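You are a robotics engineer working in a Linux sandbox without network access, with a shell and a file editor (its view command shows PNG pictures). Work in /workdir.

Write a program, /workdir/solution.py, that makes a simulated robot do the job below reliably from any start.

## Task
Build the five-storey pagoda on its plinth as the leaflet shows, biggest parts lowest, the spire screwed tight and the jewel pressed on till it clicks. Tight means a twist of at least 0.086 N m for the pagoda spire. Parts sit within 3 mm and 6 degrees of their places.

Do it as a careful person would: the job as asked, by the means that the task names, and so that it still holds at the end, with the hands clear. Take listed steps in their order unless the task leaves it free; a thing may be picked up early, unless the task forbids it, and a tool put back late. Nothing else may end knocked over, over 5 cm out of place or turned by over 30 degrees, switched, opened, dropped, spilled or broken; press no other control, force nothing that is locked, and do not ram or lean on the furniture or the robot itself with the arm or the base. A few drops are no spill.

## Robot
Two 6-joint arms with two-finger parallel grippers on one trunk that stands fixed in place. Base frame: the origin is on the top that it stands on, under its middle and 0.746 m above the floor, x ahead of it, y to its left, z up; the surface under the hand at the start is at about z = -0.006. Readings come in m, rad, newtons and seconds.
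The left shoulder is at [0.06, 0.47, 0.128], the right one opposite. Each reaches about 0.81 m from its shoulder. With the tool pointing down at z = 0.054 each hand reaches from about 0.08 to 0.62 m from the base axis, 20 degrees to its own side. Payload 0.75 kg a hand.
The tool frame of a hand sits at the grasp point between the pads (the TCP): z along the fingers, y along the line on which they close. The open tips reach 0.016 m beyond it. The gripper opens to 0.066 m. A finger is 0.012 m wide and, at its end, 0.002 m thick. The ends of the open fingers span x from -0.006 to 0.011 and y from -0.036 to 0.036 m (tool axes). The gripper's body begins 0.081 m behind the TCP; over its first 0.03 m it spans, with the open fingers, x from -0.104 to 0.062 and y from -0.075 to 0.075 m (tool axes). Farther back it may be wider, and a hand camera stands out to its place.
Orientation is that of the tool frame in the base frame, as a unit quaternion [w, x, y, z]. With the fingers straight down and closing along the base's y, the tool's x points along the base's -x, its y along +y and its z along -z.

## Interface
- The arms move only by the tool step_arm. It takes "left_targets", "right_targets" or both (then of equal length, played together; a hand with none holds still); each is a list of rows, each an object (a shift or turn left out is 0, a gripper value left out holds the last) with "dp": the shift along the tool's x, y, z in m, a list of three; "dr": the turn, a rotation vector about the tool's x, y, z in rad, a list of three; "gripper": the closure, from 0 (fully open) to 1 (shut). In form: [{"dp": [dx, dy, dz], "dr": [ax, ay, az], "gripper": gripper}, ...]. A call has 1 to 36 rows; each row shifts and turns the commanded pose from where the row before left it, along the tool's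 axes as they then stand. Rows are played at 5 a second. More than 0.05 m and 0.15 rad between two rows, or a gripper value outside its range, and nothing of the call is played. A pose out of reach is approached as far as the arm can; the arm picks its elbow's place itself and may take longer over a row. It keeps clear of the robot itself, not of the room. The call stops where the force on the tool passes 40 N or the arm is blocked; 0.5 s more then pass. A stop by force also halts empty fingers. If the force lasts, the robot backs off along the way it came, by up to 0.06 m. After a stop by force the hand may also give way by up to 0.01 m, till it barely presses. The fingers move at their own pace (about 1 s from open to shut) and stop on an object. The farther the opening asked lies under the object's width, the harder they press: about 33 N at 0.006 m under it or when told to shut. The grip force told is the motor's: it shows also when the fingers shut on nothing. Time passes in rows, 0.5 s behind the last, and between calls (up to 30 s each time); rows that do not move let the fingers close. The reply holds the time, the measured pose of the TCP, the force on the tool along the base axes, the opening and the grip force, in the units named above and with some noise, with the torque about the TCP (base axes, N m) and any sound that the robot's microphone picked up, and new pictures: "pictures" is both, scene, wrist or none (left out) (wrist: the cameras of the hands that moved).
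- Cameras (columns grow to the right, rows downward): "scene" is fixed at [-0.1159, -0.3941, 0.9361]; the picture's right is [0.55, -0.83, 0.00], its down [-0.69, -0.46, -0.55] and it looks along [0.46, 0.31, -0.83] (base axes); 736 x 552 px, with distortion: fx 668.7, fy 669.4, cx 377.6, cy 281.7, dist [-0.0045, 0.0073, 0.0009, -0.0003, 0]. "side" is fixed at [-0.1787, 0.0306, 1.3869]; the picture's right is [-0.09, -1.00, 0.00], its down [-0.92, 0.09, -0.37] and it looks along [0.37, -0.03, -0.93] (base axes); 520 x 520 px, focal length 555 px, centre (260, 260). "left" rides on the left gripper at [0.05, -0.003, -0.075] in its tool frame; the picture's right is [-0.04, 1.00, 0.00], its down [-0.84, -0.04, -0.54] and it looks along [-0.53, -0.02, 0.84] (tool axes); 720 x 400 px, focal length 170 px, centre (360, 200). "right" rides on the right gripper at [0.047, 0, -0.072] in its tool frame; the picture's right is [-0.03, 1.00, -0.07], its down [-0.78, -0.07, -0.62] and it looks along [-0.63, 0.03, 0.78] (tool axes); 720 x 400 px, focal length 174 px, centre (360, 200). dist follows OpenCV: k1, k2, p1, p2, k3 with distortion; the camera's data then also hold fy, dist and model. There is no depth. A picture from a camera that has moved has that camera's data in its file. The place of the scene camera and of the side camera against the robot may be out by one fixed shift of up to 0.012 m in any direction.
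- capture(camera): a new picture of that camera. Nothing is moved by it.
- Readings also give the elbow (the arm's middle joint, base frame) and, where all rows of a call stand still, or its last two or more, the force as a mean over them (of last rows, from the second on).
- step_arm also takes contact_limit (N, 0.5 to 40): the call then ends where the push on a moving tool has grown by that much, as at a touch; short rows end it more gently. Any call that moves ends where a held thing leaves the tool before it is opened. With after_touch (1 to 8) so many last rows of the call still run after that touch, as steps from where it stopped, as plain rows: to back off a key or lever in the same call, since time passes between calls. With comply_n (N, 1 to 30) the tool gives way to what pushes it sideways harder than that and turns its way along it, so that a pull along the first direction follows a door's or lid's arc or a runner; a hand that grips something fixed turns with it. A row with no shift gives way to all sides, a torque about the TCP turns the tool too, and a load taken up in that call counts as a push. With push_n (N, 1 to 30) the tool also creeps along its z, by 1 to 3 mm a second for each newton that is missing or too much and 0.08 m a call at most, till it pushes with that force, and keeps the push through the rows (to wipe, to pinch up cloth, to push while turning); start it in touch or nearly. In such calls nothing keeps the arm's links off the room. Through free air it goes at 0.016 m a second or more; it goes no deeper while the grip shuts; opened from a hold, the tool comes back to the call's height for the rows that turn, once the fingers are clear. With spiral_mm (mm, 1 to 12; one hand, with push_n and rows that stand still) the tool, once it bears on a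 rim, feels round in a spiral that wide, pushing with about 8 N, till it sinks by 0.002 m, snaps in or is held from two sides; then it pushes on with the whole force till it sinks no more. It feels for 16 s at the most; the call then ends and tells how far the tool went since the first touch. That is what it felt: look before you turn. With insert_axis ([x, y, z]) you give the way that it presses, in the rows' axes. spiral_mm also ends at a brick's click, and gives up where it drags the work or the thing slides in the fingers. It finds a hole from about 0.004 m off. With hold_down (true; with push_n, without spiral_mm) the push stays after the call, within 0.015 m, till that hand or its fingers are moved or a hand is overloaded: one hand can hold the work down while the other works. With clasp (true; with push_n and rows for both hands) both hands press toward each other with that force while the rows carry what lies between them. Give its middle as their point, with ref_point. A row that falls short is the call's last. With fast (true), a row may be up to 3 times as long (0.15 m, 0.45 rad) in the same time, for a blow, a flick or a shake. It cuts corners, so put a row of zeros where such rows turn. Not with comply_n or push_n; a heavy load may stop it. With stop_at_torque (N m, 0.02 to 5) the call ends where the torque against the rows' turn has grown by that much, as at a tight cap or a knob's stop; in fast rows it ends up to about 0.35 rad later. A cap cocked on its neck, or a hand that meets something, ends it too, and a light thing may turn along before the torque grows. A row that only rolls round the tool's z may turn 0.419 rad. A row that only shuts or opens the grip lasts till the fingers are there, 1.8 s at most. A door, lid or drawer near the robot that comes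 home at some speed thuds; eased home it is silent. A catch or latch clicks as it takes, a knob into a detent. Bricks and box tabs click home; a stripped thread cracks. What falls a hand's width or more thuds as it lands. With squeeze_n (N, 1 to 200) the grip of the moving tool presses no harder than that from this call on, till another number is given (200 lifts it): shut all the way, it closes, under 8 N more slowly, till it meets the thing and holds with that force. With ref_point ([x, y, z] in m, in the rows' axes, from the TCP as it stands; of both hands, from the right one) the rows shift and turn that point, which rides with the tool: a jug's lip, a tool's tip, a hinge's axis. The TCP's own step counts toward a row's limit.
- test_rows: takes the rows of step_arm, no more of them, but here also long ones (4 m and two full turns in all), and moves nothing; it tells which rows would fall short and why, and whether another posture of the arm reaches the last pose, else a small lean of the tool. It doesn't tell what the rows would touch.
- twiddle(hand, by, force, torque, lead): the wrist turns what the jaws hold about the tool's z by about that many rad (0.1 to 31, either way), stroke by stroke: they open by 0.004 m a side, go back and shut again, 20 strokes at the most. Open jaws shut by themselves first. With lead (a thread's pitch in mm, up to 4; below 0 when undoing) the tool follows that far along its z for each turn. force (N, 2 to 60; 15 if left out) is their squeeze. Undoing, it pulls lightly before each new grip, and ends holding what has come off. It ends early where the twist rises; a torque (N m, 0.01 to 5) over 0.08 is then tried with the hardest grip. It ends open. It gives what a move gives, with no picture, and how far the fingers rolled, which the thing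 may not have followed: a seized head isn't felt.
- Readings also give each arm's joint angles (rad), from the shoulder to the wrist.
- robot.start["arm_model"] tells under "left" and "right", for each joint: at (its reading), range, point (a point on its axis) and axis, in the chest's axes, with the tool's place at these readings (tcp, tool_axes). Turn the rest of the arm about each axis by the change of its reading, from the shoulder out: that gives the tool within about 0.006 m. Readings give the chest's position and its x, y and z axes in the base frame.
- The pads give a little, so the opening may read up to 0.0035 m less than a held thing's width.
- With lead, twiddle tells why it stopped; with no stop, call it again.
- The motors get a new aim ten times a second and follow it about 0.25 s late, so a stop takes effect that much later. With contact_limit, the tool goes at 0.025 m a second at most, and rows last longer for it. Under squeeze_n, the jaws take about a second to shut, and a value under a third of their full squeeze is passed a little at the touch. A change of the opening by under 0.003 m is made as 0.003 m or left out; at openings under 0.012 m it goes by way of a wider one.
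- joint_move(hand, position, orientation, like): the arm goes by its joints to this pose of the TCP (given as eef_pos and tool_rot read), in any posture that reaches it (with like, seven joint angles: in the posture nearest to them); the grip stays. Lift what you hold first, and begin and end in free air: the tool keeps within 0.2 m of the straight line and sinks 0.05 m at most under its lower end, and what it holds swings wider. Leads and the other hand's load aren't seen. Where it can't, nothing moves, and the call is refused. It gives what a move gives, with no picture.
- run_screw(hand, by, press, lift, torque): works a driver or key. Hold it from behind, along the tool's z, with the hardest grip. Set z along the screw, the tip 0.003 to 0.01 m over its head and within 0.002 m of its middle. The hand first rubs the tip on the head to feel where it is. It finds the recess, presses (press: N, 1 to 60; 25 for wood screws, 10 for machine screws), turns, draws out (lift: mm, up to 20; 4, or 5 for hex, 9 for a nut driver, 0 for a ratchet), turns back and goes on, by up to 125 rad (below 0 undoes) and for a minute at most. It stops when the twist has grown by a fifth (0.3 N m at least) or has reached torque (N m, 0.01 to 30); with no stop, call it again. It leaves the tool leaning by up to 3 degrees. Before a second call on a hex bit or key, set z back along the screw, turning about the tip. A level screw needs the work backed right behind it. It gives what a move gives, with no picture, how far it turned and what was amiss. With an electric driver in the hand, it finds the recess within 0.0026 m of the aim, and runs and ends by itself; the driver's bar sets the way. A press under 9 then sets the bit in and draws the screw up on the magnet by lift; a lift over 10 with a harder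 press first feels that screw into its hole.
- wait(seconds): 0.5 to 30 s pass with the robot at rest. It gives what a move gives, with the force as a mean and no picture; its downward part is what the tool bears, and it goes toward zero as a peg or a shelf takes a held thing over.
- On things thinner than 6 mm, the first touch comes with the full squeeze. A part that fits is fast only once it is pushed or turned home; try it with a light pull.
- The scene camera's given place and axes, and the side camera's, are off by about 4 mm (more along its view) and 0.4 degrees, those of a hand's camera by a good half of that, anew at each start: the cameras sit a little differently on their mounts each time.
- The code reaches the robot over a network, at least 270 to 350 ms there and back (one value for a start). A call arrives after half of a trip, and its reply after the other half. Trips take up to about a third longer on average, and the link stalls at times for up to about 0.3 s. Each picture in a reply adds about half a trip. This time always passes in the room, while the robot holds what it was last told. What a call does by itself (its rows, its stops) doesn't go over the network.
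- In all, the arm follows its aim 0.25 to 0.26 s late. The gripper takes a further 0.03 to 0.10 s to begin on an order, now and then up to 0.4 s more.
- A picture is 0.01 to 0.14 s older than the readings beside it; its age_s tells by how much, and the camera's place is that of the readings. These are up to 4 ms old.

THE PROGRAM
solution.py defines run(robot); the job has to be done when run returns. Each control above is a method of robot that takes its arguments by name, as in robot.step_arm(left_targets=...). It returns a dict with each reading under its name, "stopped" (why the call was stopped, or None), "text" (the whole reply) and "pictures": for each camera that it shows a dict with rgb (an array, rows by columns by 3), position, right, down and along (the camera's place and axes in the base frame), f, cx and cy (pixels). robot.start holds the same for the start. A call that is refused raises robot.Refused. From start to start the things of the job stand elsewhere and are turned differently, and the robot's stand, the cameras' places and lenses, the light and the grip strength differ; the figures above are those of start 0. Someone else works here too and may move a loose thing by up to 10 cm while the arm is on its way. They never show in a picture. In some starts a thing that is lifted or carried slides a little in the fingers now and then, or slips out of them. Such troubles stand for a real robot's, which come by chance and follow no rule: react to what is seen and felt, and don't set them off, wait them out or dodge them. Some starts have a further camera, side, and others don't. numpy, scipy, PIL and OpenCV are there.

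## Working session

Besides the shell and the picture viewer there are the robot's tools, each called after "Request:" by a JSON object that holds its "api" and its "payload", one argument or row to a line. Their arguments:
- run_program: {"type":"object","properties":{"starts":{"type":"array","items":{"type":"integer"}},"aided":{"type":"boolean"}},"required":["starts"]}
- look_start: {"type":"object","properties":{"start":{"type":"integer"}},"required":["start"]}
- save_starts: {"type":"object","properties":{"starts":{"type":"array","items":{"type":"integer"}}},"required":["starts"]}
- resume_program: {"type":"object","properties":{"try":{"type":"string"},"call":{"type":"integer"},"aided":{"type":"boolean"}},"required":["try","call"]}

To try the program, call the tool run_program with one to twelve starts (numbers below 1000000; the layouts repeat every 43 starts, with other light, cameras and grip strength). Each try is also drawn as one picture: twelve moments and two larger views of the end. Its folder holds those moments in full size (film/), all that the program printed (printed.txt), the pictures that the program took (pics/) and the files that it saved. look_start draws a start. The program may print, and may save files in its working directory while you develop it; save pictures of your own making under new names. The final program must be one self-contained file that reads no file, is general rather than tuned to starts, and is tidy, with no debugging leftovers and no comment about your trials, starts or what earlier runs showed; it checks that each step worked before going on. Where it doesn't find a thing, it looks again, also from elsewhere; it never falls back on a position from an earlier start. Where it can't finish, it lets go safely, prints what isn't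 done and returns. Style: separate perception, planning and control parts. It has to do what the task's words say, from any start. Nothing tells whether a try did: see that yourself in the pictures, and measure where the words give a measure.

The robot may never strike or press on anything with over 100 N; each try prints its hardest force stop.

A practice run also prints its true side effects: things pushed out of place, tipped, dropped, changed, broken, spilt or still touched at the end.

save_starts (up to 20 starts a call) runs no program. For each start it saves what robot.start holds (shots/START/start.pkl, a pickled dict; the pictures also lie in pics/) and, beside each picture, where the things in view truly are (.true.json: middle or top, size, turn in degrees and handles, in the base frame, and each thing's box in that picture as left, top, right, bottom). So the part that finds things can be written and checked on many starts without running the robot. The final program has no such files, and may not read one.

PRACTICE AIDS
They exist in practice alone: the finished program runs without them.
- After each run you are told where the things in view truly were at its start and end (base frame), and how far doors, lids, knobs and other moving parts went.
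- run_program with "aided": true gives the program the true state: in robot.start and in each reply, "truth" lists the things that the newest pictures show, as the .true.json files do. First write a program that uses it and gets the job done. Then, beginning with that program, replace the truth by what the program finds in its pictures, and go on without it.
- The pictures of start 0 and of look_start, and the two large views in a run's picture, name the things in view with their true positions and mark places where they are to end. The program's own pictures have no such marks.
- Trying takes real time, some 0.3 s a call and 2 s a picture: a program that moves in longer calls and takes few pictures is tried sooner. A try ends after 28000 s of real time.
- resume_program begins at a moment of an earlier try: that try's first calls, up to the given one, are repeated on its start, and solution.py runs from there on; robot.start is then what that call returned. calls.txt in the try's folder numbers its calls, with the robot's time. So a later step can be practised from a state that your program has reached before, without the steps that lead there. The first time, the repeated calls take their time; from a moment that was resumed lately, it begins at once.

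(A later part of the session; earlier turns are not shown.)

Request:
{"api": "run_program", "payload": {
  "starts": [48,72,47,76,80,82,51,54,65,81],
  "aided": true
}}

```text
start 48: the program ran to its end; ended at 2270 s after 1023 calls; force stops 7, the hardest at 52 N; side effects: none; picture: runs/037_start48/film.png
truly, at the start (base frame, m): pagoda plinth middle [0.281, -0.029, 0.013], turned -118.0 degrees; biggest pagoda storey middle [0.166, -0.261, 0.034], turned 46.0 degrees; biggest pagoda roof middle [0.481, 0.274, 0.016], turned -156.0 degrees; big pagoda storey middle [0.395, -0.319, 0.03], turned -153.0 degrees; big pagoda roof middle [0.278, 0.167, 0.016], turned -14.0 degrees; medium pagoda storey middle [0.149, -0.177, 0.023], turned 81.0 degrees; medium pagoda roof middle [0.401, 0.111, 0.016], turned -106.0 degrees; small pagoda storey middle [0.22, -0.342, 0.03], turned 89.0 degrees; small pagoda roof middle [0.245, 0.322, 0.014], turned -88.0 degrees; smallest pagoda storey middle [0.299, -0.309, 0.032], turned -94.0 degrees; smallest pagoda roof middle [0.251, -0.197, 0.016], turned -101.0 degrees; pagoda spire middle [0.426, -0.411, 0.007], turned 169.0 degrees; spire jewel middle [0.107, -0.36, 0.005], turned -126.0 degrees; storey board middle [0.284, -0.274, 0.006], turned -107.0 degrees; roof board middle [0.368, 0.217, 0.002], turned -109.0 degrees
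truly, at the end (base frame, m): pagoda plinth middle [0.281, -0.029, 0.013], turned -118.0 degrees; biggest pagoda storey middle [0.281, -0.029, 0.048], turned 62.0 degrees; biggest pagoda roof middle [0.281, -0.029, 0.058], turned 152.0 degrees; big pagoda storey middle [0.282, -0.029, 0.092], turned -118.0 degrees; big pagoda roof middle [0.282, -0.029, 0.098], turned -27.0 degrees; medium pagoda storey middle [0.282, -0.029, 0.132], turned -27.0 degrees; medium pagoda roof middle [0.282, -0.029, 0.139], turned -119.0 degrees; small pagoda storey middle [0.282, -0.028, 0.173], turned 153.0 degrees; small pagoda roof middle [0.281, -0.028, 0.179], turned 62.0 degrees; smallest pagoda storey middle [0.282, -0.028, 0.215], turned -27.0 degrees; smallest pagoda roof middle [0.281, -0.029, 0.219], turned -28.0 degrees; pagoda spire middle [0.282, -0.028, 0.264], turned 116.0 degrees; spire jewel middle [0.107, -0.36, 0.005], turned -126.0 degrees; storey board middle [0.284, -0.274, 0.006], turned -107.0 degrees; roof board middle [0.368, 0.217, 0.002], turned -109.0 degrees
225 ng to put the medium storey on: the medium storey is not where it was.
479 ut the smallest roof on: the smallest roof slipped out of the fingers.
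500 Trying to put the spire on: the spire slipped out of the fingers.
746 Trying to put the jewel on: the fingers didn't get down to the jewel.
783 Trying to put the jewel on: the fingers didn't get down to the jewel.
821 Trying to put the jewel on: the fingers didn't get down to the jewel.
865 Trying to put the jewel on: the fingers didn't get down to the jewel.
881 Trying to put the jewel on: the fingers can't get at the jewel.
921 Trying to put the jewel on: the fingers didn't get down to the jewel.
951 Trying to put the jewel on: the fingers didn't get down to the jewel.
985 Trying to put the jewel on: the fingers didn't get down to the jewel.
1020 Trying to put the jewel on: the fingers didn't get down to the jewel.
1023  put the jewel on; press the jewel till it clicks; inspect the pagoda.
1023 calls 39 min cpu 103 s 254 MB

start 72: the program ran to its end; ended at 1639 s after 717 calls; force stops 0; side effects: none; picture: runs/037_start72/film.png
truly, at the start (base frame, m): pagoda plinth middle [0.339, -0.002, 0.015], turned -163.0 degrees; biggest pagoda storey middle [0.315, -0.346, 0.036], turned -130.0 degrees; biggest pagoda roof middle [0.258, 0.181, 0.018], turned 82.0 degrees; big pagoda storey middle [0.154, -0.204, 0.032], turned 86.0 degrees; big pagoda roof middle [0.395, 0.31, 0.018], turned -64.0 degrees; medium pagoda storey middle [0.203, -0.144, 0.032], turned 140.0 degrees; medium pagoda roof middle [0.386, 0.15, 0.018], turned 175.0 degrees; small pagoda storey middle [0.288, -0.144, 0.032], turned 146.0 degrees; small pagoda roof middle [0.173, 0.345, 0.014], turned -112.0 degrees; smallest pagoda storey middle [0.256, -0.229, 0.034], turned -162.0 degrees; smallest pagoda roof middle [0.377, -0.168, 0.017], turned 79.0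 degrees; pagoda spire middle [0.188, -0.339, 0.016], turned 145.0 degrees; spire jewel middle [0.125, -0.36, 0.006], turned -133.0 degrees; pagoda leaflet middle [0.575, -0.031, 0.132], turned -99.0 degrees; roof board middle [0.337, 0.246, 0.004], turned -98.0 degrees; storey board middle [0.259, -0.243, 0.007], turned -105.0 degrees
truly, at the end (base frame, m): pagoda plinth middle [0.339, -0.002, 0.015], turned -163.0 degrees; biggest pagoda storey middle [0.339, -0.002, 0.05], turned -74.0 degrees; biggest pagoda roof middle [0.339, -0.002, 0.06], turned -75.0 degrees; big pagoda storey middle [0.339, -0.002, 0.094], turned -164.0 degrees; big pagoda roof middle [0.339, -0.003, 0.101], turned -75.0 degrees; medium pagoda storey middle [0.339, -0.002, 0.135], turned 107.0 degrees; medium pagoda roof middle [0.339, -0.002, 0.141], turned -161.0 degrees; small pagoda storey middle [0.339, -0.002, 0.176], turned 107.0 degrees; small pagoda roof middle [0.339, -0.003, 0.182], turned 105.0 degrees; smallest pagoda storey middle [0.339, -0.003, 0.218], turned 107.0 degrees; smallest pagoda roof middle [0.339, -0.003, 0.223], turned 15.0 degrees; pagoda spire middle [0.339, -0.003, 0.269], turned -159.0 degrees; spire jewel middle [0.339, -0.003, 0.307], turned -135.0 degrees; roof board middle [0.337, 0.246, 0.004], turned -98.0 degrees; storey board middle [0.259, -0.243, 0.007], turned -105.0 degrees
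562 Trying to put the jewel on: the jewel slipped out of the fingers.
619 Trying to put the jewel on: the jewel didn't go on.
717 The pagoda is built.
717 calls 35 min cpu 75 s 248 MB

start 47: the program ran to its end; ended at 2160 s after 573 calls; force stops 0; side effects: none; picture: runs/037_start47/film.png
truly, at the start (base frame, m): pagoda plinth middle [0.315, -0.093, 0.012], turned -99.0 degrees; biggest pagoda storey middle [0.184, -0.357, 0.031], turned -12.0 degrees; biggest pagoda roof middle [0.37, 0.269, 0.014], turned 152.0 degrees; big pagoda storey middle [0.451, -0.362, 0.029], turned 85.0 degrees; big pagoda roof middle [0.418, 0.092, 0.014], turned 94.0 degrees; medium pagoda storey middle [0.375, -0.337, 0.029], turned -66.0 degrees; medium pagoda roof middle [0.287, 0.09, 0.014], turned 90.0 degrees; small pagoda storey middle [0.297, -0.214, 0.029], turned -30.0 degrees; small pagoda roof middle [0.149, 0.237, 0.006], turned -163.0 degrees; smallest pagoda storey middle [0.205, -0.266, 0.03], turned -165.0 degrees; smallest pagoda roof middle [0.397, -0.239, 0.014], turned -93.0 degrees; pagoda spire middle [0.36, -0.454, 0.013], turned -11.0 degrees; spire jewel middle [0.201, -0.449, 0.011], turned 151.0 degrees; roof board middle [0.35, 0.17, 0.001], turned -88.0 degrees; storey board middle [0.328, -0.326, 0.005], turned -94.0 degrees; pagoda leaflet middle [0.601, -0.098, 0.13], turned -95.0 degrees
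truly, at the end (base frame, m): pagoda plinth middle [0.315, -0.093, 0.012], turned -99.0 degrees; biggest pagoda storey middle [0.133, -0.35, 0.021], turned 143.0 degrees; biggest pagoda roof middle [0.37, 0.269, 0.014], turned 152.0 degrees; big pagoda storey middle [0.451, -0.362, 0.029], turned 85.0 degrees; big pagoda roof middle [0.418, 0.092, 0.014], turned 94.0 degrees; medium pagoda storey middle [0.375, -0.337, 0.029], turned -66.0 degrees; medium pagoda roof middle [0.287, 0.09, 0.014], turned 90.0 degrees; small pagoda storey middle [0.297, -0.214, 0.029], turned -30.0 degrees; small pagoda roof middle [0.149, 0.237, 0.006], turned -163.0 degrees; smallest pagoda storey middle [0.205, -0.266, 0.03], turned -165.0 degrees; smallest pagoda roof middle [0.397, -0.239, 0.014], turned -93.0 degrees; pagoda spire middle [0.36, -0.454, 0.013], turned -11.0 degrees; spire jewel middle [0.201, -0.449, 0.011], turned 151.0 degrees; storey board middle [0.328, -0.326, 0.005], turned -94.0 degrees; roof board middle [0.35, 0.17, 0.001], turned -88.0 degrees
53  the biggest storey on: the biggest storey slipped out of the fingers.
118 Trying to put the biggest storey on: the biggest storey was not found.
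183 Trying to put the biggest storey on: the biggest storey was not found.
248 Trying to put the biggest storey on: the biggest storey was not found.
310 Trying to put the biggest storey on: the biggest storey was not found.
372 Trying to put the biggest storey on: the biggest storey was not found.
439 Trying to put the biggest storey on: the biggest storey was not found.
502 Trying to put the biggest storey on: the biggest storey was not found.
570 Trying to put the biggest storey on: the biggest storey was not found.
573  put the jewel on; press the jewel till it clicks; inspect the pagoda.
573 calls 25 min cpu 125 s 248 MB

start 76: the program ran to its end; ended at 1988 s after 809 calls; force stops 0; side effects: none; picture: runs/037_start76/film.png
truly, at the start (base frame, m): pagoda plinth middle [0.376, -0.05, 0.013], turned -101.0 degrees; biggest pagoda storey middle [0.199, -0.24, 0.034], turned 11.0 degrees; biggest pagoda roof middle [0.318, 0.158, 0.016], turned 83.0 degrees; big pagoda storey middle [0.416, -0.311, 0.03], turned 15.0 degrees; big pagoda roof middle [0.464, 0.307, 0.016], turned 168.0 degrees; medium pagoda storey middle [0.249, -0.155, 0.03], turned 38.0 degrees; medium pagoda roof middle [0.293, 0.332, 0.016], turned -108.0 degrees; small pagoda storey middle [0.315, -0.17, 0.03], turned 14.0 degrees; small pagoda roof middle [0.442, 0.123, 0.016], turned 166.0 degrees; smallest pagoda storey middle [0.283, -0.286, 0.031], turned 13.0 degrees; smallest pagoda roof middle [0.396, -0.201, 0.016], turned -81.0 degrees; pagoda spire middle [0.467, -0.393, 0.007], turned -176.0 degrees; spire jewel middle [0.182, -0.404, 0.006], turned 174.0 degrees; storey board middle [0.323, -0.256, 0.007], turned -100.0 degrees; roof board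 middle [0.392, 0.233, 0.003], turned -102.0 degrees; pagoda leaflet middle [0.617, -0.05, 0.132], turned -98.0 degrees
truly, at the end (base frame, m): pagoda plinth middle [0.376, -0.05, 0.013], turned -101.0 degrees; biggest pagoda storey middle [0.376, -0.05, 0.047], turned -11.0 degrees; biggest pagoda roof middle [0.376, -0.05, 0.056], turned 79.0 degrees; big pagoda storey middle [0.376, -0.05, 0.089], turned 79.0 degrees; big pagoda roof middle [0.376, -0.049, 0.095], turned 169.0 degrees; medium pagoda storey middle [0.376, -0.049, 0.128], turned 79.0 degrees; medium pagoda roof middle [0.376, -0.049, 0.134], turned 168.0 degrees; small pagoda storey middle [0.376, -0.049, 0.166], turned -11.0 degrees; small pagoda roof middle [0.376, -0.049, 0.172], turned 170.0 degrees; smallest pagoda storey middle [0.376, -0.049, 0.207], turned 80.0 degrees; smallest pagoda roof middle [0.376, -0.049, 0.211], turned -11.0 degrees; pagoda spire middle [0.376, -0.049, 0.254], turned 171.0 degrees; spire jewel middle [0.376, -0.049, 0.29], turned -73.0 degrees; storey board middle [0.322, -0.256, 0.007], turned -100.0 degrees; roof board middle [0.392, 0.233, 0.003], turned -102.0 degrees
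88  put the biggest roof on: the biggest roof slipped out of the fingers.
241 to put the medium roof on: the medium roof slipped out of the fingers.
717 Trying to put the jewel on: the jewel didn't go on.
809 The pagoda is built.
809 calls 38 min cpu 87 s 247 MB

start 80: the program ran to its end; ended at 1822 s after 697 calls; force stops 0; side effects: none; picture: runs/037_start80/film.png
truly, at the start (base frame, m): pagoda plinth middle [0.303, 0.002, 0.005], turned -14.0 degrees; biggest pagoda storey middle [0.077, -0.191, 0.023], turned -145.0 degrees; biggest pagoda roof middle [0.433, 0.28, 0.007], turned 172.0 degrees; big pagoda storey middle [0.094, -0.332, 0.021], turned 151.0 degrees; big pagoda roof middle [0.366, 0.142, 0.007], turned 172.0 degrees; medium pagoda storey middle [0.302, -0.304, 0.021], turned 133.0 degrees; medium pagoda roof middle [0.298, 0.344, 0.007], turned 163.0 degrees; small pagoda storey middle [0.16, -0.227, 0.021], turned -167.0 degrees; small pagoda roof middle [0.257, 0.187, 0.007], turned 171.0 degrees; smallest pagoda storey middle [0.234, -0.241, 0.023], turned 28.0 degrees; smallest pagoda roof middle [0.307, -0.194, 0.007], turned -127.0 degrees; pagoda spire middle [0.256, -0.372, 0.006], turned 107.0 degrees; spire jewel middle [0.015, -0.327, -0.003], turned -15.0 degrees; pagoda leaflet middle [0.527, -0.061, 0.123], turned -107.0 degrees; storey board middle [0.208, -0.249, -0.002], turned -101.0 degrees; roof board middle [0.344, 0.245, -0.006], turned -107.0 degrees
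truly, at the end (base frame, m): pagoda plinth middle [0.303, 0.002, 0.005], turned -14.0 degrees; biggest pagoda storey middle [0.303, 0.002, 0.038], turned 165.0 degrees; biggest pagoda roof middle [0.303, 0.002, 0.048], turned 165.0 degrees; big pagoda storey middle [0.303, 0.002, 0.081], turned 165.0 degrees; big pagoda roof middle [0.303, 0.001, 0.087], turned 75.0 degrees; medium pagoda storey middle [0.303, 0.001, 0.12], turned 165.0 degrees; medium pagoda roof middle [0.303, 0.001, 0.126], turned -104.0 degrees; small pagoda storey middle [0.303, 0.001, 0.16], turned -105.0 degrees; small pagoda roof middle [0.303, 0.001, 0.166], turned 74.0 degrees; smallest pagoda storey middle [0.303, 0.001, 0.2], turned -15.0 degrees; smallest pagoda roof middle [0.303, 0.001, 0.205], turned 164.0 degrees; pagoda spire middle [0.303, 0.001, 0.249], turned -36.0 degrees; spire jewel middle [0.303, 0.001, 0.285], turned -91.0 degrees; roof board middle [0.344, 0.245, -0.006], turned -107.0 degrees; storey board middle [0.207, -0.244, -0.002], turned -102.0 degrees
697 The pagoda is built.
697 calls 34 min cpu 115 s 251 MB

start 82: the program ran to its end; ended at 1782 s after 695 calls; force stops 0; side effects: none; picture: runs/037_start82/film.png
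truly, at the start (base frame, m): pagoda plinth middle [0.244, 0.046, 0.008], turned -174.0 degrees; biggest pagoda storey middle [0.128, -0.214, 0.025], turned 165.0 degrees; biggest pagoda roof middle [0.266, 0.199, 0.01], turned 83.0 degrees; big pagoda storey middle [0.38, -0.298, 0.025], turned 169.0 degrees; big pagoda roof middle [0.41, 0.192, 0.01], turned -173.0 degrees; medium pagoda storey middle [0.18, -0.142, 0.025], turned 109.0 degrees; medium pagoda roof middle [0.407, 0.326, 0.01], turned -175.0 degrees; small pagoda storey middle [0.274, -0.1, 0.025], turned -47.0 degrees; small pagoda roof middle [0.267, 0.358, 0.01], turned 82.0 degrees; smallest pagoda storey middle [0.272, -0.266, 0.026], turned 111.0 degrees; smallest pagoda roof middle [0.36, -0.136, 0.01], turned -94.0 degrees; pagoda spire middle [0.266, -0.342, 0.006], turned -151.0 degrees; spire jewel middle [0.071, -0.323, 0.0], turned -37.0 degrees; storey board middle [0.286, -0.193, 0.001], turned -101.0 degrees; pagoda leaflet middle [0.576, -0.03, 0.126], turned -100.0 degrees; roof board middle [0.355, 0.274, -0.003], turned -101.0 degrees
truly, at the end (base frame, m): pagoda plinth middle [0.244, 0.046, 0.008], turned -174.0 degrees; biggest pagoda storey middle [0.244, 0.046, 0.041], turned -174.0 degrees; biggest pagoda roof middle [0.244, 0.046, 0.051], turned 7.0 degrees; big pagoda storey middle [0.244, 0.046, 0.084], turned -83.0 degrees; big pagoda roof middle [0.244, 0.045, 0.09], turned 97.0 degrees; medium pagoda storey middle [0.244, 0.046, 0.123], turned -171.0 degrees; medium pagoda roof middle [0.244, 0.046, 0.129], turned 7.0 degrees; small pagoda storey middle [0.244, 0.046, 0.162], turned 9.0 degrees; small pagoda roof middle [0.244, 0.046, 0.168], turned 8.0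 degrees; smallest pagoda storey middle [0.244, 0.046, 0.202], turned -171.0 degrees; smallest pagoda roof middle [0.244, 0.046, 0.206], turned 8.0 degrees; pagoda spire middle [0.244, 0.046, 0.25], turned -103.0 degrees; spire jewel middle [0.244, 0.046, 0.286], turned -158.0 degrees; roof board middle [0.355, 0.274, -0.003], turned -101.0 degrees; storey board middle [0.286, -0.193, 0.001], turned -101.0 degrees
214 to put the medium roof on: the medium roof slipped out of the fingers.
695 The pagoda is built.
695 calls 34 min cpu 80 s 248 MB

start 51: the program ran to its end; ended at 1795 s after 712 calls; force stops 0; side effects: none; picture: runs/037_start51/film.png
truly, at the start (base frame, m): pagoda plinth middle [0.232, 0.07, 0.011], turned -48.0 degrees; biggest pagoda storey middle [0.17, -0.197, 0.028], turned -4.0 degrees; biggest pagoda roof middle [0.282, 0.241, 0.013], turned 94.0 degrees; big pagoda storey middle [0.424, -0.19, 0.028], turned 63.0 degrees; big pagoda roof middle [0.416, 0.383, 0.013], turned -1.0 degrees; medium pagoda storey middle [0.199, -0.106, 0.028], turned 177.0 degrees; medium pagoda roof middle [0.421, 0.199, 0.013], turned -3.0 degrees; small pagoda storey middle [0.304, -0.098, 0.028], turned -136.0 degrees; small pagoda roof middle [0.238, 0.4, 0.013], turned -131.0 degrees; smallest pagoda storey middle [0.308, -0.237, 0.029], turned -107.0 degrees; smallest pagoda roof middle [0.404, -0.099, 0.013], turned 99.0 degrees; pagoda spire middle [0.299, -0.307, 0.012], turned 1.0 degrees; spire jewel middle [0.2, -0.325, 0.002], turned -71.0 degrees; pagoda leaflet middle [0.603, 0.031, 0.129], turned -97.0 degrees; storey board middle [0.32, -0.177, 0.004], turned -90.0 degrees; roof board middle [0.362, 0.306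, 0.0], turned -96.0 degrees
truly, at the end (base frame, m): pagoda plinth middle [0.232, 0.07, 0.011], turned -48.0 degrees; biggest pagoda storey middle [0.232, 0.07, 0.044], turned 42.0 degrees; biggest pagoda roof middle [0.232, 0.07, 0.054], turned 133.0 degrees; big pagoda storey middle [0.232, 0.07, 0.088], turned 43.0 degrees; big pagoda roof middle [0.232, 0.07, 0.094], turned -47.0 degrees; medium pagoda storey middle [0.232, 0.07, 0.127], turned -137.0 degrees; medium pagoda roof middle [0.232, 0.07, 0.133], turned -49.0 degrees; small pagoda storey middle [0.232, 0.07, 0.166], turned -138.0 degrees; small pagoda roof middle [0.232, 0.07, 0.173], turned -137.0 degrees; smallest pagoda storey middle [0.232, 0.069, 0.207], turned -49.0 degrees; smallest pagoda roof middle [0.232, 0.069, 0.212], turned 130.0 degrees; pagoda spire middle [0.232, 0.069, 0.256], turned 48.0 degrees; spire jewel middle [0.2, -0.325, 0.002], turned -71.0 degrees; roof board middle [0.362, 0.306, 0.0], turned -96.0 degrees; storey board middle [0.32, -0.176, 0.004], turned -90.0 degrees
45  the biggest storey on: the biggest storey slipped out of the fingers.
377 ut the smallest roof on: the smallest roof slipped out of the fingers.
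539 Trying to put the jewel on: the fingers didn't get down to the jewel.
559 Trying to put the jewel on: the fingers didn't get down to the jewel.
581 Trying to put the jewel on: the fingers didn't get down to the jewel.
601 Trying to put the jewel on: the fingers didn't get down to the jewel.
623 Trying to put the jewel on: the fingers didn't get down to the jewel.
647 Trying to put the jewel on: the fingers didn't get down to the jewel.
667 Trying to put the jewel on: the fingers didn't get down to the jewel.
688 Trying to put the jewel on: the fingers didn't get down to the jewel.
709 Trying to put the jewel on: the fingers didn't get down to the jewel.
712  put the jewel on; press the jewel till it clicks; inspect the pagoda.
712 calls 32 min cpu 75 s 247 MB

start 54: the program ran to its end; ended at 1941 s after 760 calls; force stops 0; side effects: none; picture: runs/037_start54/film.png
truly, at the start (base frame, m): pagoda plinth middle [0.329, -0.017, 0.009], turned -74.0 degrees; biggest pagoda storey middle [0.299, -0.344, 0.031], turned -116.0 degrees; biggest pagoda roof middle [0.396, 0.36, 0.011], turned 56.0 degrees; big pagoda storey middle [0.498, -0.23, 0.027], turned 51.0 degrees; big pagoda roof middle [0.394, 0.152, 0.011], turned -93.0 degrees; medium pagoda storey middle [0.253, -0.19, 0.027], turned 57.0 degrees; medium pagoda roof middle [0.258, 0.152, 0.011], turned 7.0 degrees; small pagoda storey middle [0.356, -0.215, 0.027], turned 129.0 degrees; small pagoda roof middle [0.142, 0.278, 0.008], turned 5.0 degrees; smallest pagoda storey middle [0.431, -0.312, 0.028], turned 151.0 degrees; smallest pagoda roof middle [0.409, -0.135, 0.012], turned 101.0 degrees; pagoda spire middle [0.382, -0.407, 0.007], turned 24.0 degrees; spire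 jewel middle [0.308, -0.417, 0.001], turned 162.0 degrees; roof board middle [0.317, 0.226, -0.002], turned -84.0 degrees; storey board middle [0.373, -0.241, 0.002], turned -76.0 degrees; pagoda leaflet middle [0.624, 0.035, 0.127], turned -80.0 degrees
truly, at the end (base frame, m): pagoda plinth middle [0.329, -0.017, 0.009], turned -74.0 degrees; biggest pagoda storey middle [0.328, -0.017, 0.045], turned -75.0 degrees; biggest pagoda roof middle [0.328, -0.017, 0.055], turned 105.0 degrees; big pagoda storey middle [0.328, -0.017, 0.09], turned 106.0 degrees; big pagoda roof middle [0.329, -0.017, 0.096], turned -75.0 degrees; medium pagoda storey middle [0.328, -0.017, 0.131], turned 107.0 degrees; medium pagoda roof middle [0.328, -0.017, 0.137], turned 17.0 degrees; small pagoda storey middle [0.328, -0.017, 0.172], turned -163.0 degrees; small pagoda roof middle [0.328, -0.017, 0.179], turned 105.0 degrees; smallest pagoda storey middle [0.328, -0.017, 0.215], turned -74.0 degrees; smallest pagoda roof middle [0.328, -0.017, 0.22], turned 15.0 degrees; pagoda spire middle [0.328, -0.017, 0.266], turned 85.0 degrees; spire jewel middle [0.328, -0.017, 0.304], turned -75.0 degrees; storey board middle [0.373, -0.241, 0.002], turned -76.0 degrees; roof board middle [0.317, 0.226, -0.002], turned -84.0 degrees
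760 The pagoda is built.
760 calls 38 min cpu 105 s 247 MB

start 65: the program ran to its end; ended at 1608 s after 659 calls; force stops 0; side effects: none; picture: runs/037_start65/film.png
truly, at the start (base frame, m): pagoda plinth middle [0.347, 0.097, 0.015], turned -85.0 degrees; biggest pagoda storey middle [0.278, -0.091, 0.036], turned -143.0 degrees; biggest pagoda roof middle [0.306, 0.235, 0.018], turned 81.0 degrees; big pagoda storey middle [0.48, -0.244, 0.032], turned -17.0 degrees; big pagoda roof middle [0.446, 0.392, 0.018], turned -52.0 degrees; medium pagoda storey middle [0.359, -0.184, 0.032], turned 171.0 degrees; medium pagoda roof middle [0.466, -0.021, 0.017], turned 26.0 degrees; small pagoda storey middle [0.347, -0.069, 0.032], turned 41.0 degrees; small pagoda roof middle [0.441, 0.213, 0.018], turned 71.0 degrees; smallest pagoda storey middle [0.345, -0.263, 0.033], turned -150.0 degrees; smallest pagoda roof middle [0.303, 0.375, 0.018], turned -166.0 degrees; pagoda spire middle [0.361, -0.319, 0.008], turned -76.0 degrees; spire jewel middle [0.203, -0.303, 0.007], turned 131.0 degrees; storey board middle [0.376, -0.162, 0.007], turned -85.0 degrees; pagoda leaflet middle [0.632, 0.045, 0.132], turned -89.0 degrees; roof board middle [0.374, 0.322, 0.004], turned -90.0 degrees
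truly, at the end (base frame, m): pagoda plinth middle [0.347, 0.097, 0.015], turned -85.0 degrees; biggest pagoda storey middle [0.347, 0.097, 0.049], turned -177.0 degrees; biggest pagoda roof middle [0.347, 0.097, 0.059], turned 3.0 degrees; big pagoda storey middle [0.347, 0.097, 0.093], turned 92.0 degrees; big pagoda roof middle [0.347, 0.097, 0.099], turned -86.0 degrees; medium pagoda storey middle [0.347, 0.097, 0.133], turned -86.0 degrees; medium pagoda roof middle [0.347, 0.097, 0.139], turned 4.0 degrees; small pagoda storey middle [0.348, 0.097, 0.173], turned 5.0 degrees; small pagoda roof middle [0.348, 0.097, 0.179], turned -84.0 degrees; smallest pagoda storey middle [0.348, 0.097, 0.215], turned 3.0 degrees; smallest pagoda roof middle [0.348, 0.097, 0.219], turned -87.0 degrees; pagoda spire middle [0.348, 0.097, 0.264], turned -122.0 degrees; spire jewel middle [0.348, 0.097, 0.301], turned -97.0 degrees; roof board middle [0.374, 0.322, 0.004], turned -90.0 degrees; storey board middle [0.377, -0.156, 0.007], turned -85.0 degrees
119 g to put the big storey on: the big storey slipped out of the fingers.
378 ut the smallest roof on: the smallest roof slipped out of the fingers.
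659 The pagoda is built.
659 calls 31 min cpu 67 s 247 MB

start 81: the program ran to its end; ended at 1730 s after 675 calls; force stops 0; side effects: none; picture: runs/037_start81/film.png
truly, at the start (base frame, m): pagoda plinth middle [0.312, 0.071, 0.005], turned -100.0 degrees; biggest pagoda storey middle [0.276, -0.243, 0.026], turned 96.0 degrees; biggest pagoda roof middle [0.321, 0.259, 0.009], turned 91.0 degrees; big pagoda storey middle [0.408, -0.27, 0.022], turned -163.0 degrees; big pagoda roof middle [0.45, 0.205, 0.009], turned 91.0 degrees; medium pagoda storey middle [0.211, -0.141, 0.019], turned 147.0 degrees; medium pagoda roof middle [0.446, 0.398, 0.009], turned -51.0 degrees; small pagoda storey middle [0.312, -0.163, 0.022], turned -170.0 degrees; small pagoda roof middle [0.332, -0.046, 0.008], turned 79.0 degrees; smallest pagoda storey middle [0.359, -0.218, 0.023], turned 70.0 degrees; smallest pagoda roof middle [0.317, 0.393, 0.009], turned -141.0 degrees; pagoda spire middle [0.489, -0.107, 0.006], turned -74.0 degrees; spire jewel middle [0.182, -0.285, -0.003], turned -95.0 degrees; storey board middle [0.355, -0.163, -0.002], turned -93.0 degrees; roof board middle [0.387, 0.327, -0.005], turned -88.0 degrees; pagoda leaflet middle [0.64, 0.06, 0.124], turned -91.0 degrees
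truly, at the end (base frame, m): pagoda plinth middle [0.312, 0.071, 0.005], turned -100.0 degrees; biggest pagoda storey middle [0.312, 0.071, 0.039], turned 169.0 degrees; biggest pagoda roof middle [0.312, 0.071, 0.048], turned -11.0 degrees; big pagoda storey middle [0.312, 0.071, 0.081], turned -101.0 degrees; big pagoda roof middle [0.312, 0.071, 0.087], turned 79.0 degrees; medium pagoda storey middle [0.312, 0.071, 0.12], turned 79.0 degrees; medium pagoda roof middle [0.313, 0.071, 0.126], turned -101.0 degrees; small pagoda storey middle [0.312, 0.071, 0.158], turned 169.0 degrees; small pagoda roof middle [0.312, 0.071, 0.164], turned 79.0 degrees; smallest pagoda storey middle [0.312, 0.071, 0.198], turned 169.0 degrees; smallest pagoda roof middle [0.312, 0.071, 0.203], turned -102.0 degrees; pagoda spire middle [0.312, 0.071, 0.246], turned 12.0 degrees; spire jewel middle [0.312, 0.071, 0.282], turned -69.0 degrees; roof board middle [0.387, 0.327, -0.005], turned -88.0 degrees; storey board middle [0.355, -0.163, -0.002], turned -93.0 degrees
675 The pagoda is built.
675 calls 35 min cpu 102 s 246 MB
```

```bash
cd /workdir
awk '$1>=520 && $1<=582' runs/037_start51/say.txt | cut -c1-150; awk '$1>=530 && $1<=540' runs/037_start51/trace.txt | grep -v '^ ' | cut -c1-220
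```

```text
521 stroke [ 2.36 -9.5   3.  ] 0.06 False
524 look l ro4:7/0 ro3:10/2 ro2:9/0 ro1:9/0 ro0:9/0 sp:9/0 |
524 watch [ 0.  0. -1.  0. -1.] [0, 1, 1, 1, 1, -1, 0, 1, -1, -2] (-48.0, 48.0, [0.221, 0.291]) h 0.3
524 STEP put the jewel on 0 t 1280.0
528 look r  |  UNSEEN
528 search je[-0.  -5.5  2.4] 90/90 | not
531 look r je:8/0 | je[-0.1 -5.8  2.8] 89/90
531 search je[-0.1 -5.8  2.8] 89/90 | not
533 permits True
533 pick (np.float64(2.4), 'right', 60, 25, False)
536 look r je:8/6 | je[ 0.5 -5.4  1.7] 89/90
536 search | not
537 settle [-0.5  0.1 -1.5 -5.9 -1.9 -0.8] b 0.4
538 look r je:8/1 | je[ 0.6 -5.3  1.5] 88/90
538 search | not
539 settle [-1.9 -0.6 -6.3 -8.1 -1.  -6.4] b 20.8
539 PRINT Trying to put the jewel on: the fingers didn't get down to the jewel.
539 STEP free the hands t 1323.0
541 STEP put the jewel on 1 t 1327.1
544 look r sp:7/4 | sp[ 0.8 -5.2  0.5] 0/0
546 look r sp:8/3 | sp[ 0.6 -5.1  0.6] 0/0
549 look r  |  UNSEEN
549 search je[-0.1 -5.2  1.9] 92/90 | not
551 look r st0:9/0 je:9/0 | je[-0.  -5.7  2.5] 93/90
551 search je[-0.  -5.7  2.5] 93/90 | not
553 permits True
553 pick (np.float64(2.7), 'right', 60, 25, False)
556 look r je:8/2 | je[ 0.3 -5.4  1.7] 92/90
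556 search | not
557 settle [-1.  -0.5  0.2 -1.3 -4.9 -1.6] b 0.3
558 look r je:9/1 | je[ 0.5 -5.4  1.7] 92/90
558 search | not
559 settle [ -3.1  -2.1  -6.  -10.7  -0.1   0.2] b 19.2
559 PRINT Trying to put the jewel on: the fingers didn't get down to the jewel.
559 STEP free the hands t 1378.4
561 STEP put the jewel on 2 t 1382.5
564 look r sp:8/1 | sp[ 0.5 -5.1  0.6] 0/0
566 look r sp:8/0 | sp[ 0.5 -5.1  0.6] 0/0
569 look r  |  UNSEEN
569 search je[ 0.1 -6.3  3.6] 87/90 | not
571 look r je:9/2 | je[ 0.2 -5.8  2.4] 88/90
571 search je[ 0.2 -5.8  2.4] 88/90 | not
573 permits True
574 permits True
575 permits True
575 pick (np.float64(2.7), 'right', 75, 25, False)
578 look r je:8/2 | je[ 0.6 -5.6  2. ] 88/90
578 search | not
579 settle [  0.3  -1.1  -0.8  -3.7  -4.5 -10.6] b 0.6
580 look r je:8/1 | je[ 0.6 -5.5  2. ] 88/90
581 settle [-0.4 -1.1 -5.8 -4.2 -3.3 -1.4] b 16.9
581 PRINT Trying to put the jewel on: the fingers didn't get down to the jewel.
581 STEP free the hands t 1435.6
530 [0.0+1.1] 1305.7 step r 5 {} [0.1924, -0.3262, 0.0915] [-0.2, -0.2, 1.6] [-0.08, 0.04, -0.02] 0.0659 0.1 {}
531 [0.0+1.0] 1306.7 step r 1 {'pictures': 'wrist'} [0.1924, -0.3262, 0.0915] [-1.0, -0.6, 0.8] [-0.06, 0.02, -0.04] 0.0659 0.2 {}
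532 [0.1+1.1] 1308.6 step r 1 {} [0.1922, -0.327, 0.0906] [0.0, -0.3, 1.9] [-0.06, 0.06, -0.05] 0.0244 0.1 {}
533 [0.0+0.2] None test r 3 {} None None None None None {'every row is in reach': ''}
534 [0.1+0.6] 1309.9 step r 1 {} [0.1922, -0.327, 0.0906] [0.1, 0.3, 0.9] [-0.07, 0.06, -0.03] 0.0244 0.1 {}
535 [0.0+3.5] 1316.0 step r 26 {} [0.2331, -0.3161, 0.0556] [-2.3, -1.6, 0.8] [0.03, -0.08, 0.02] 0.0244 0.0 {}
536 [0.0+0.9] 1317.0 step r 1 {'pictures': 'wrist'} [0.2333, -0.3165, 0.0556] [-0.9, -0.7, 0.5] [0.09, -0.08, -0.05] 0.0244 0.1 {}
537 [0.1+1.6] 1319.6 step r 8 {} [0.2179, -0.3241, 0.0262] [0.5, 0.7, 2.0] [-0.1, 0.07, 0.0] 0.0244 0.0 {}
538 [0.0+1.0] 1320.6 step r 1 {'pictures': 'wrist'} [0.2179, -0.3241, 0.0262] [0.1, 0.1, 1.4] [-0.1, 0.05, 0.03] 0.0244 0.1 {}
539 [0.1+1.6] 1323.0 step r 7 {} [0.2126, -0.326, 0.0175] [4.6, -0.1, 22.4] [0.17, 0.23, 0.02] 0.0239 0.0 {}
540 [0.1+1.1] 1324.3 step r 1 {} [0.2145, -0.3313, 0.0179] [4.2, -7.1, 19.3] [0.2, 0.26, -0.03] 0.0386 0.0 {}
```

```bash
cd /workdir && awk '$1>=715' runs/037_start48/say.txt | grep -e pick -e settle -e PRINT -e 'search je' | cut -c1-130 | head -50; grep -v '^ ' runs/037_start48/trace.txt | grep "force" | cut -c1-330
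```

```text
715 search je[ 0.8  2.  -0.8] 93/90 | not
717 search je[ 0.4  2.4 -1.1] 95/90 | not
740 pick (np.float64(5.8), 'right', 8, 33, array([ 0.11, -0.24,  0.01]))
744 settle [-0.5 -0.6 -0.6 -0.9 -1.8 -2.6] b -0.4
746 settle [-3.  -4.1 -8.1 -1.1  8.4  9.4] b 29.7
746 PRINT Trying to put the jewel on: the fingers didn't get down to the jewel.
756 search je[ 1.2  2.7 -1.8] 91/90 | not
758 search je[ 0.5  2.5 -2.9] 90/90 | not
777 pick (np.float64(6.8), 'right', -40, 33, array([ 0.11, -0.25,  0.01]))
781 settle [-0.2  1.3 -0.3 -1.4 -0.1 -1.5] b -1.5
783 settle [-3.8 -3.8 -8.   0.3 11.5 13.5] b 38.2
783 PRINT Trying to put the jewel on: the fingers didn't get down to the jewel.
793 search je[0.5 2.4 1.3] 94/90 | not
795 search je[ 1.3  2.9 -0.9] 89/90 | not
814 pick (np.float64(6.1), 'right', 37, 33, array([ 0.11, -0.25,  0.01]))
819 settle [ 0.7  0.3  0.2  1.7 -0.1 -3. ] b -1.9
821 settle [-2.4 -3.8 -8.   2.5  9.2 17.2] b 36.1
821 PRINT Trying to put the jewel on: the fingers didn't get down to the jewel.
831 search je[ 1.3  3.  -1.5] 92/90 | not
833 search je[ 0.9  2.9 -2.2] 91/90 | not
859 pick (np.float64(6.8), 'right', 28, 33, array([ 0.11, -0.24,  0.01]))
863 settle [-0.3  0.2 -0.7 -2.  -1.8  4.1] b 0.0
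865 settle [-2.8 -3.7 -8.5 -0.1  8.2 17.6] b 36.1
865 PRINT Trying to put the jewel on: the fingers didn't get down to the jewel.
874 search je[0.6 2.1 0.6] 94/90 | not
876 search je[ 0.9  2.2 -2.8] 90/90 | not
881 pick None
881 PRINT Trying to put the jewel on: the fingers can't get at the jewel.
892 search je[ 0.8  2.2 -0.2] 92/90 | not
894 search je[ 1.2  2.4 -2.1] 89/90 | not
913 pick (np.float64(6.8), 'right', -36, 33, array([ 0.11, -0.24,  0.01]))
919 settle [-0.1 -0.3 -0.8 -1.  -0.6 -2.6] b -3.8
921 settle [-3.  -4.4 -6.8 -1.8 10.8  8.8] b 31.3
921 PRINT Trying to put the jewel on: the fingers didn't get down to the jewel.
931 search je[ 1.2  3.2 -1.2] 94/90 | not
933 search je[ 0.8  3.  -2.1] 90/90 | not
945 pick (np.float64(6.9), 'right', 38, 33, array([ 0.12, -0.25,  0.01]))
949 settle [-0.1  0.7 -1.6  5.   0.4 -8.4] b -0.8
951 settle [-2.8 -3.9 -8.4  3.7 11.2 14. ] b 37.5
951 PRINT Trying to put the jewel on: the fingers didn't get down to the jewel.
961 search je[0.4 2.6 1. ] 95/90 | not
963 search je[ 0.8  3.2 -2.1] 89/90 | not
979 pick (np.float64(6.7), 'right', -43, 33, array([ 0.11, -0.24,  0.01]))
983 settle [ 0.1 -1.  -1.3  1.9 -1.2  6.6] b -0.4
985 settle [-1.8 -3.4 -7.8  3.1  6.7  6.7] b 30.6
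985 PRINT Trying to put the jewel on: the fingers didn't get down to the jewel.
995 search je[ 0.3  2.6 -2.7] 92/90 | not
997 search je[ 0.5  2.9 -2.3] 91/90 | not
1014 pick (np.float64(7.1), 'right', -46, 33, array([ 0.17, -0.31,  0.01]))
1018 settle [-0.  -0.7 -0.5 -2.1 -0.7 -1.1] b -0.9
747 [0.1+1.2] 1757.0 step r 1 {} [0.1001, -0.3358, 0.0215] [-0.3, 2.3, 10.1] [-0.12, -0.26, 0.09] 0.0486 0.1 {'stopped': 'stopped in row 1 (right hand): the force on the tool passed its limit at 43 N (the readings are from after the stop); the commanded pose is now the measured one', 'stops so far': '1, the hardest at 43 N', 'st
784 [0.1+1.0] 1820.9 step r 1 {} [0.1023, -0.3358, 0.0216] [-1.9, 4.0, 8.5] [-0.06, -0.2, 0.04] 0.0485 0.1 {'stopped': 'stopped in row 1 (right hand): the force on the tool passed its limit at 52 N (the readings are from after the stop); the commanded pose is now the measured one', 'stops so far': '2, the hardest at 52 N', 'stop
822 [0.1+1.0] 1887.8 step r 1 {} [0.1016, -0.3379, 0.0215] [1.2, -2.0, 4.1] [-0.02, -0.09, -0.06] 0.0451 0.1 {'stopped': 'stopped in row 1 (right hand): the force on the tool passed its limit at 49 N (the readings are from after the stop); the commanded pose is now the measured one', 'stops so far': '3, the hardest at 52 N', 'st
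866 [0.1+0.9] 1955.6 step r 1 {} [0.1018, -0.3364, 0.0214] [-3.2, 4.2, 8.5] [-0.07, -0.19, 0.01] 0.0482 0.1 {'stopped': 'stopped in row 1 (right hand): the force on the tool passed its limit at 51 N (the readings are from after the stop); the commanded pose is now the measured one', 'stops so far': '4, the hardest at 52 N', 'sto
922 [0.1+1.0] 2068.8 step r 1 {} [0.1025, -0.3359, 0.0216] [1.0, -1.9, 5.1] [-0.04, -0.12, -0.06] 0.0446 0.4 {'stopped': 'stopped in row 1 (right hand): the force on the tool passed its limit at 44 N (the readings are from after the stop); the commanded pose is now the measured one', 'stops so far': '5, the hardest at 52 N', 'st
952 [0.1+0.9] 2131.7 step r 1 {} [0.1031, -0.3364, 0.0214] [0.5, -2.3, 2.9] [0.0, -0.14, -0.06] 0.0461 0.0 {'stopped': 'stopped in row 1 (right hand): the force on the tool passed its limit at 50 N (the readings are from after the stop); the commanded pose is now the measured one', 'stops so far': '6, the hardest at 52 N', 'stop
1021 [0.1+0.9] 2261.2 step r 1 {} [0.103, -0.3369, 0.0214] [1.2, -1.2, 0.4] [0.12, 0.03, -0.06] 0.0426 0.0 {'stopped': 'stopped in row 1 (right hand): the force on the tool passed its limit at 45 N (the readings are from after the stop); the commanded pose is now the measured one', 'stops so far': '7, the hardest at 52 N', 'stop
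```

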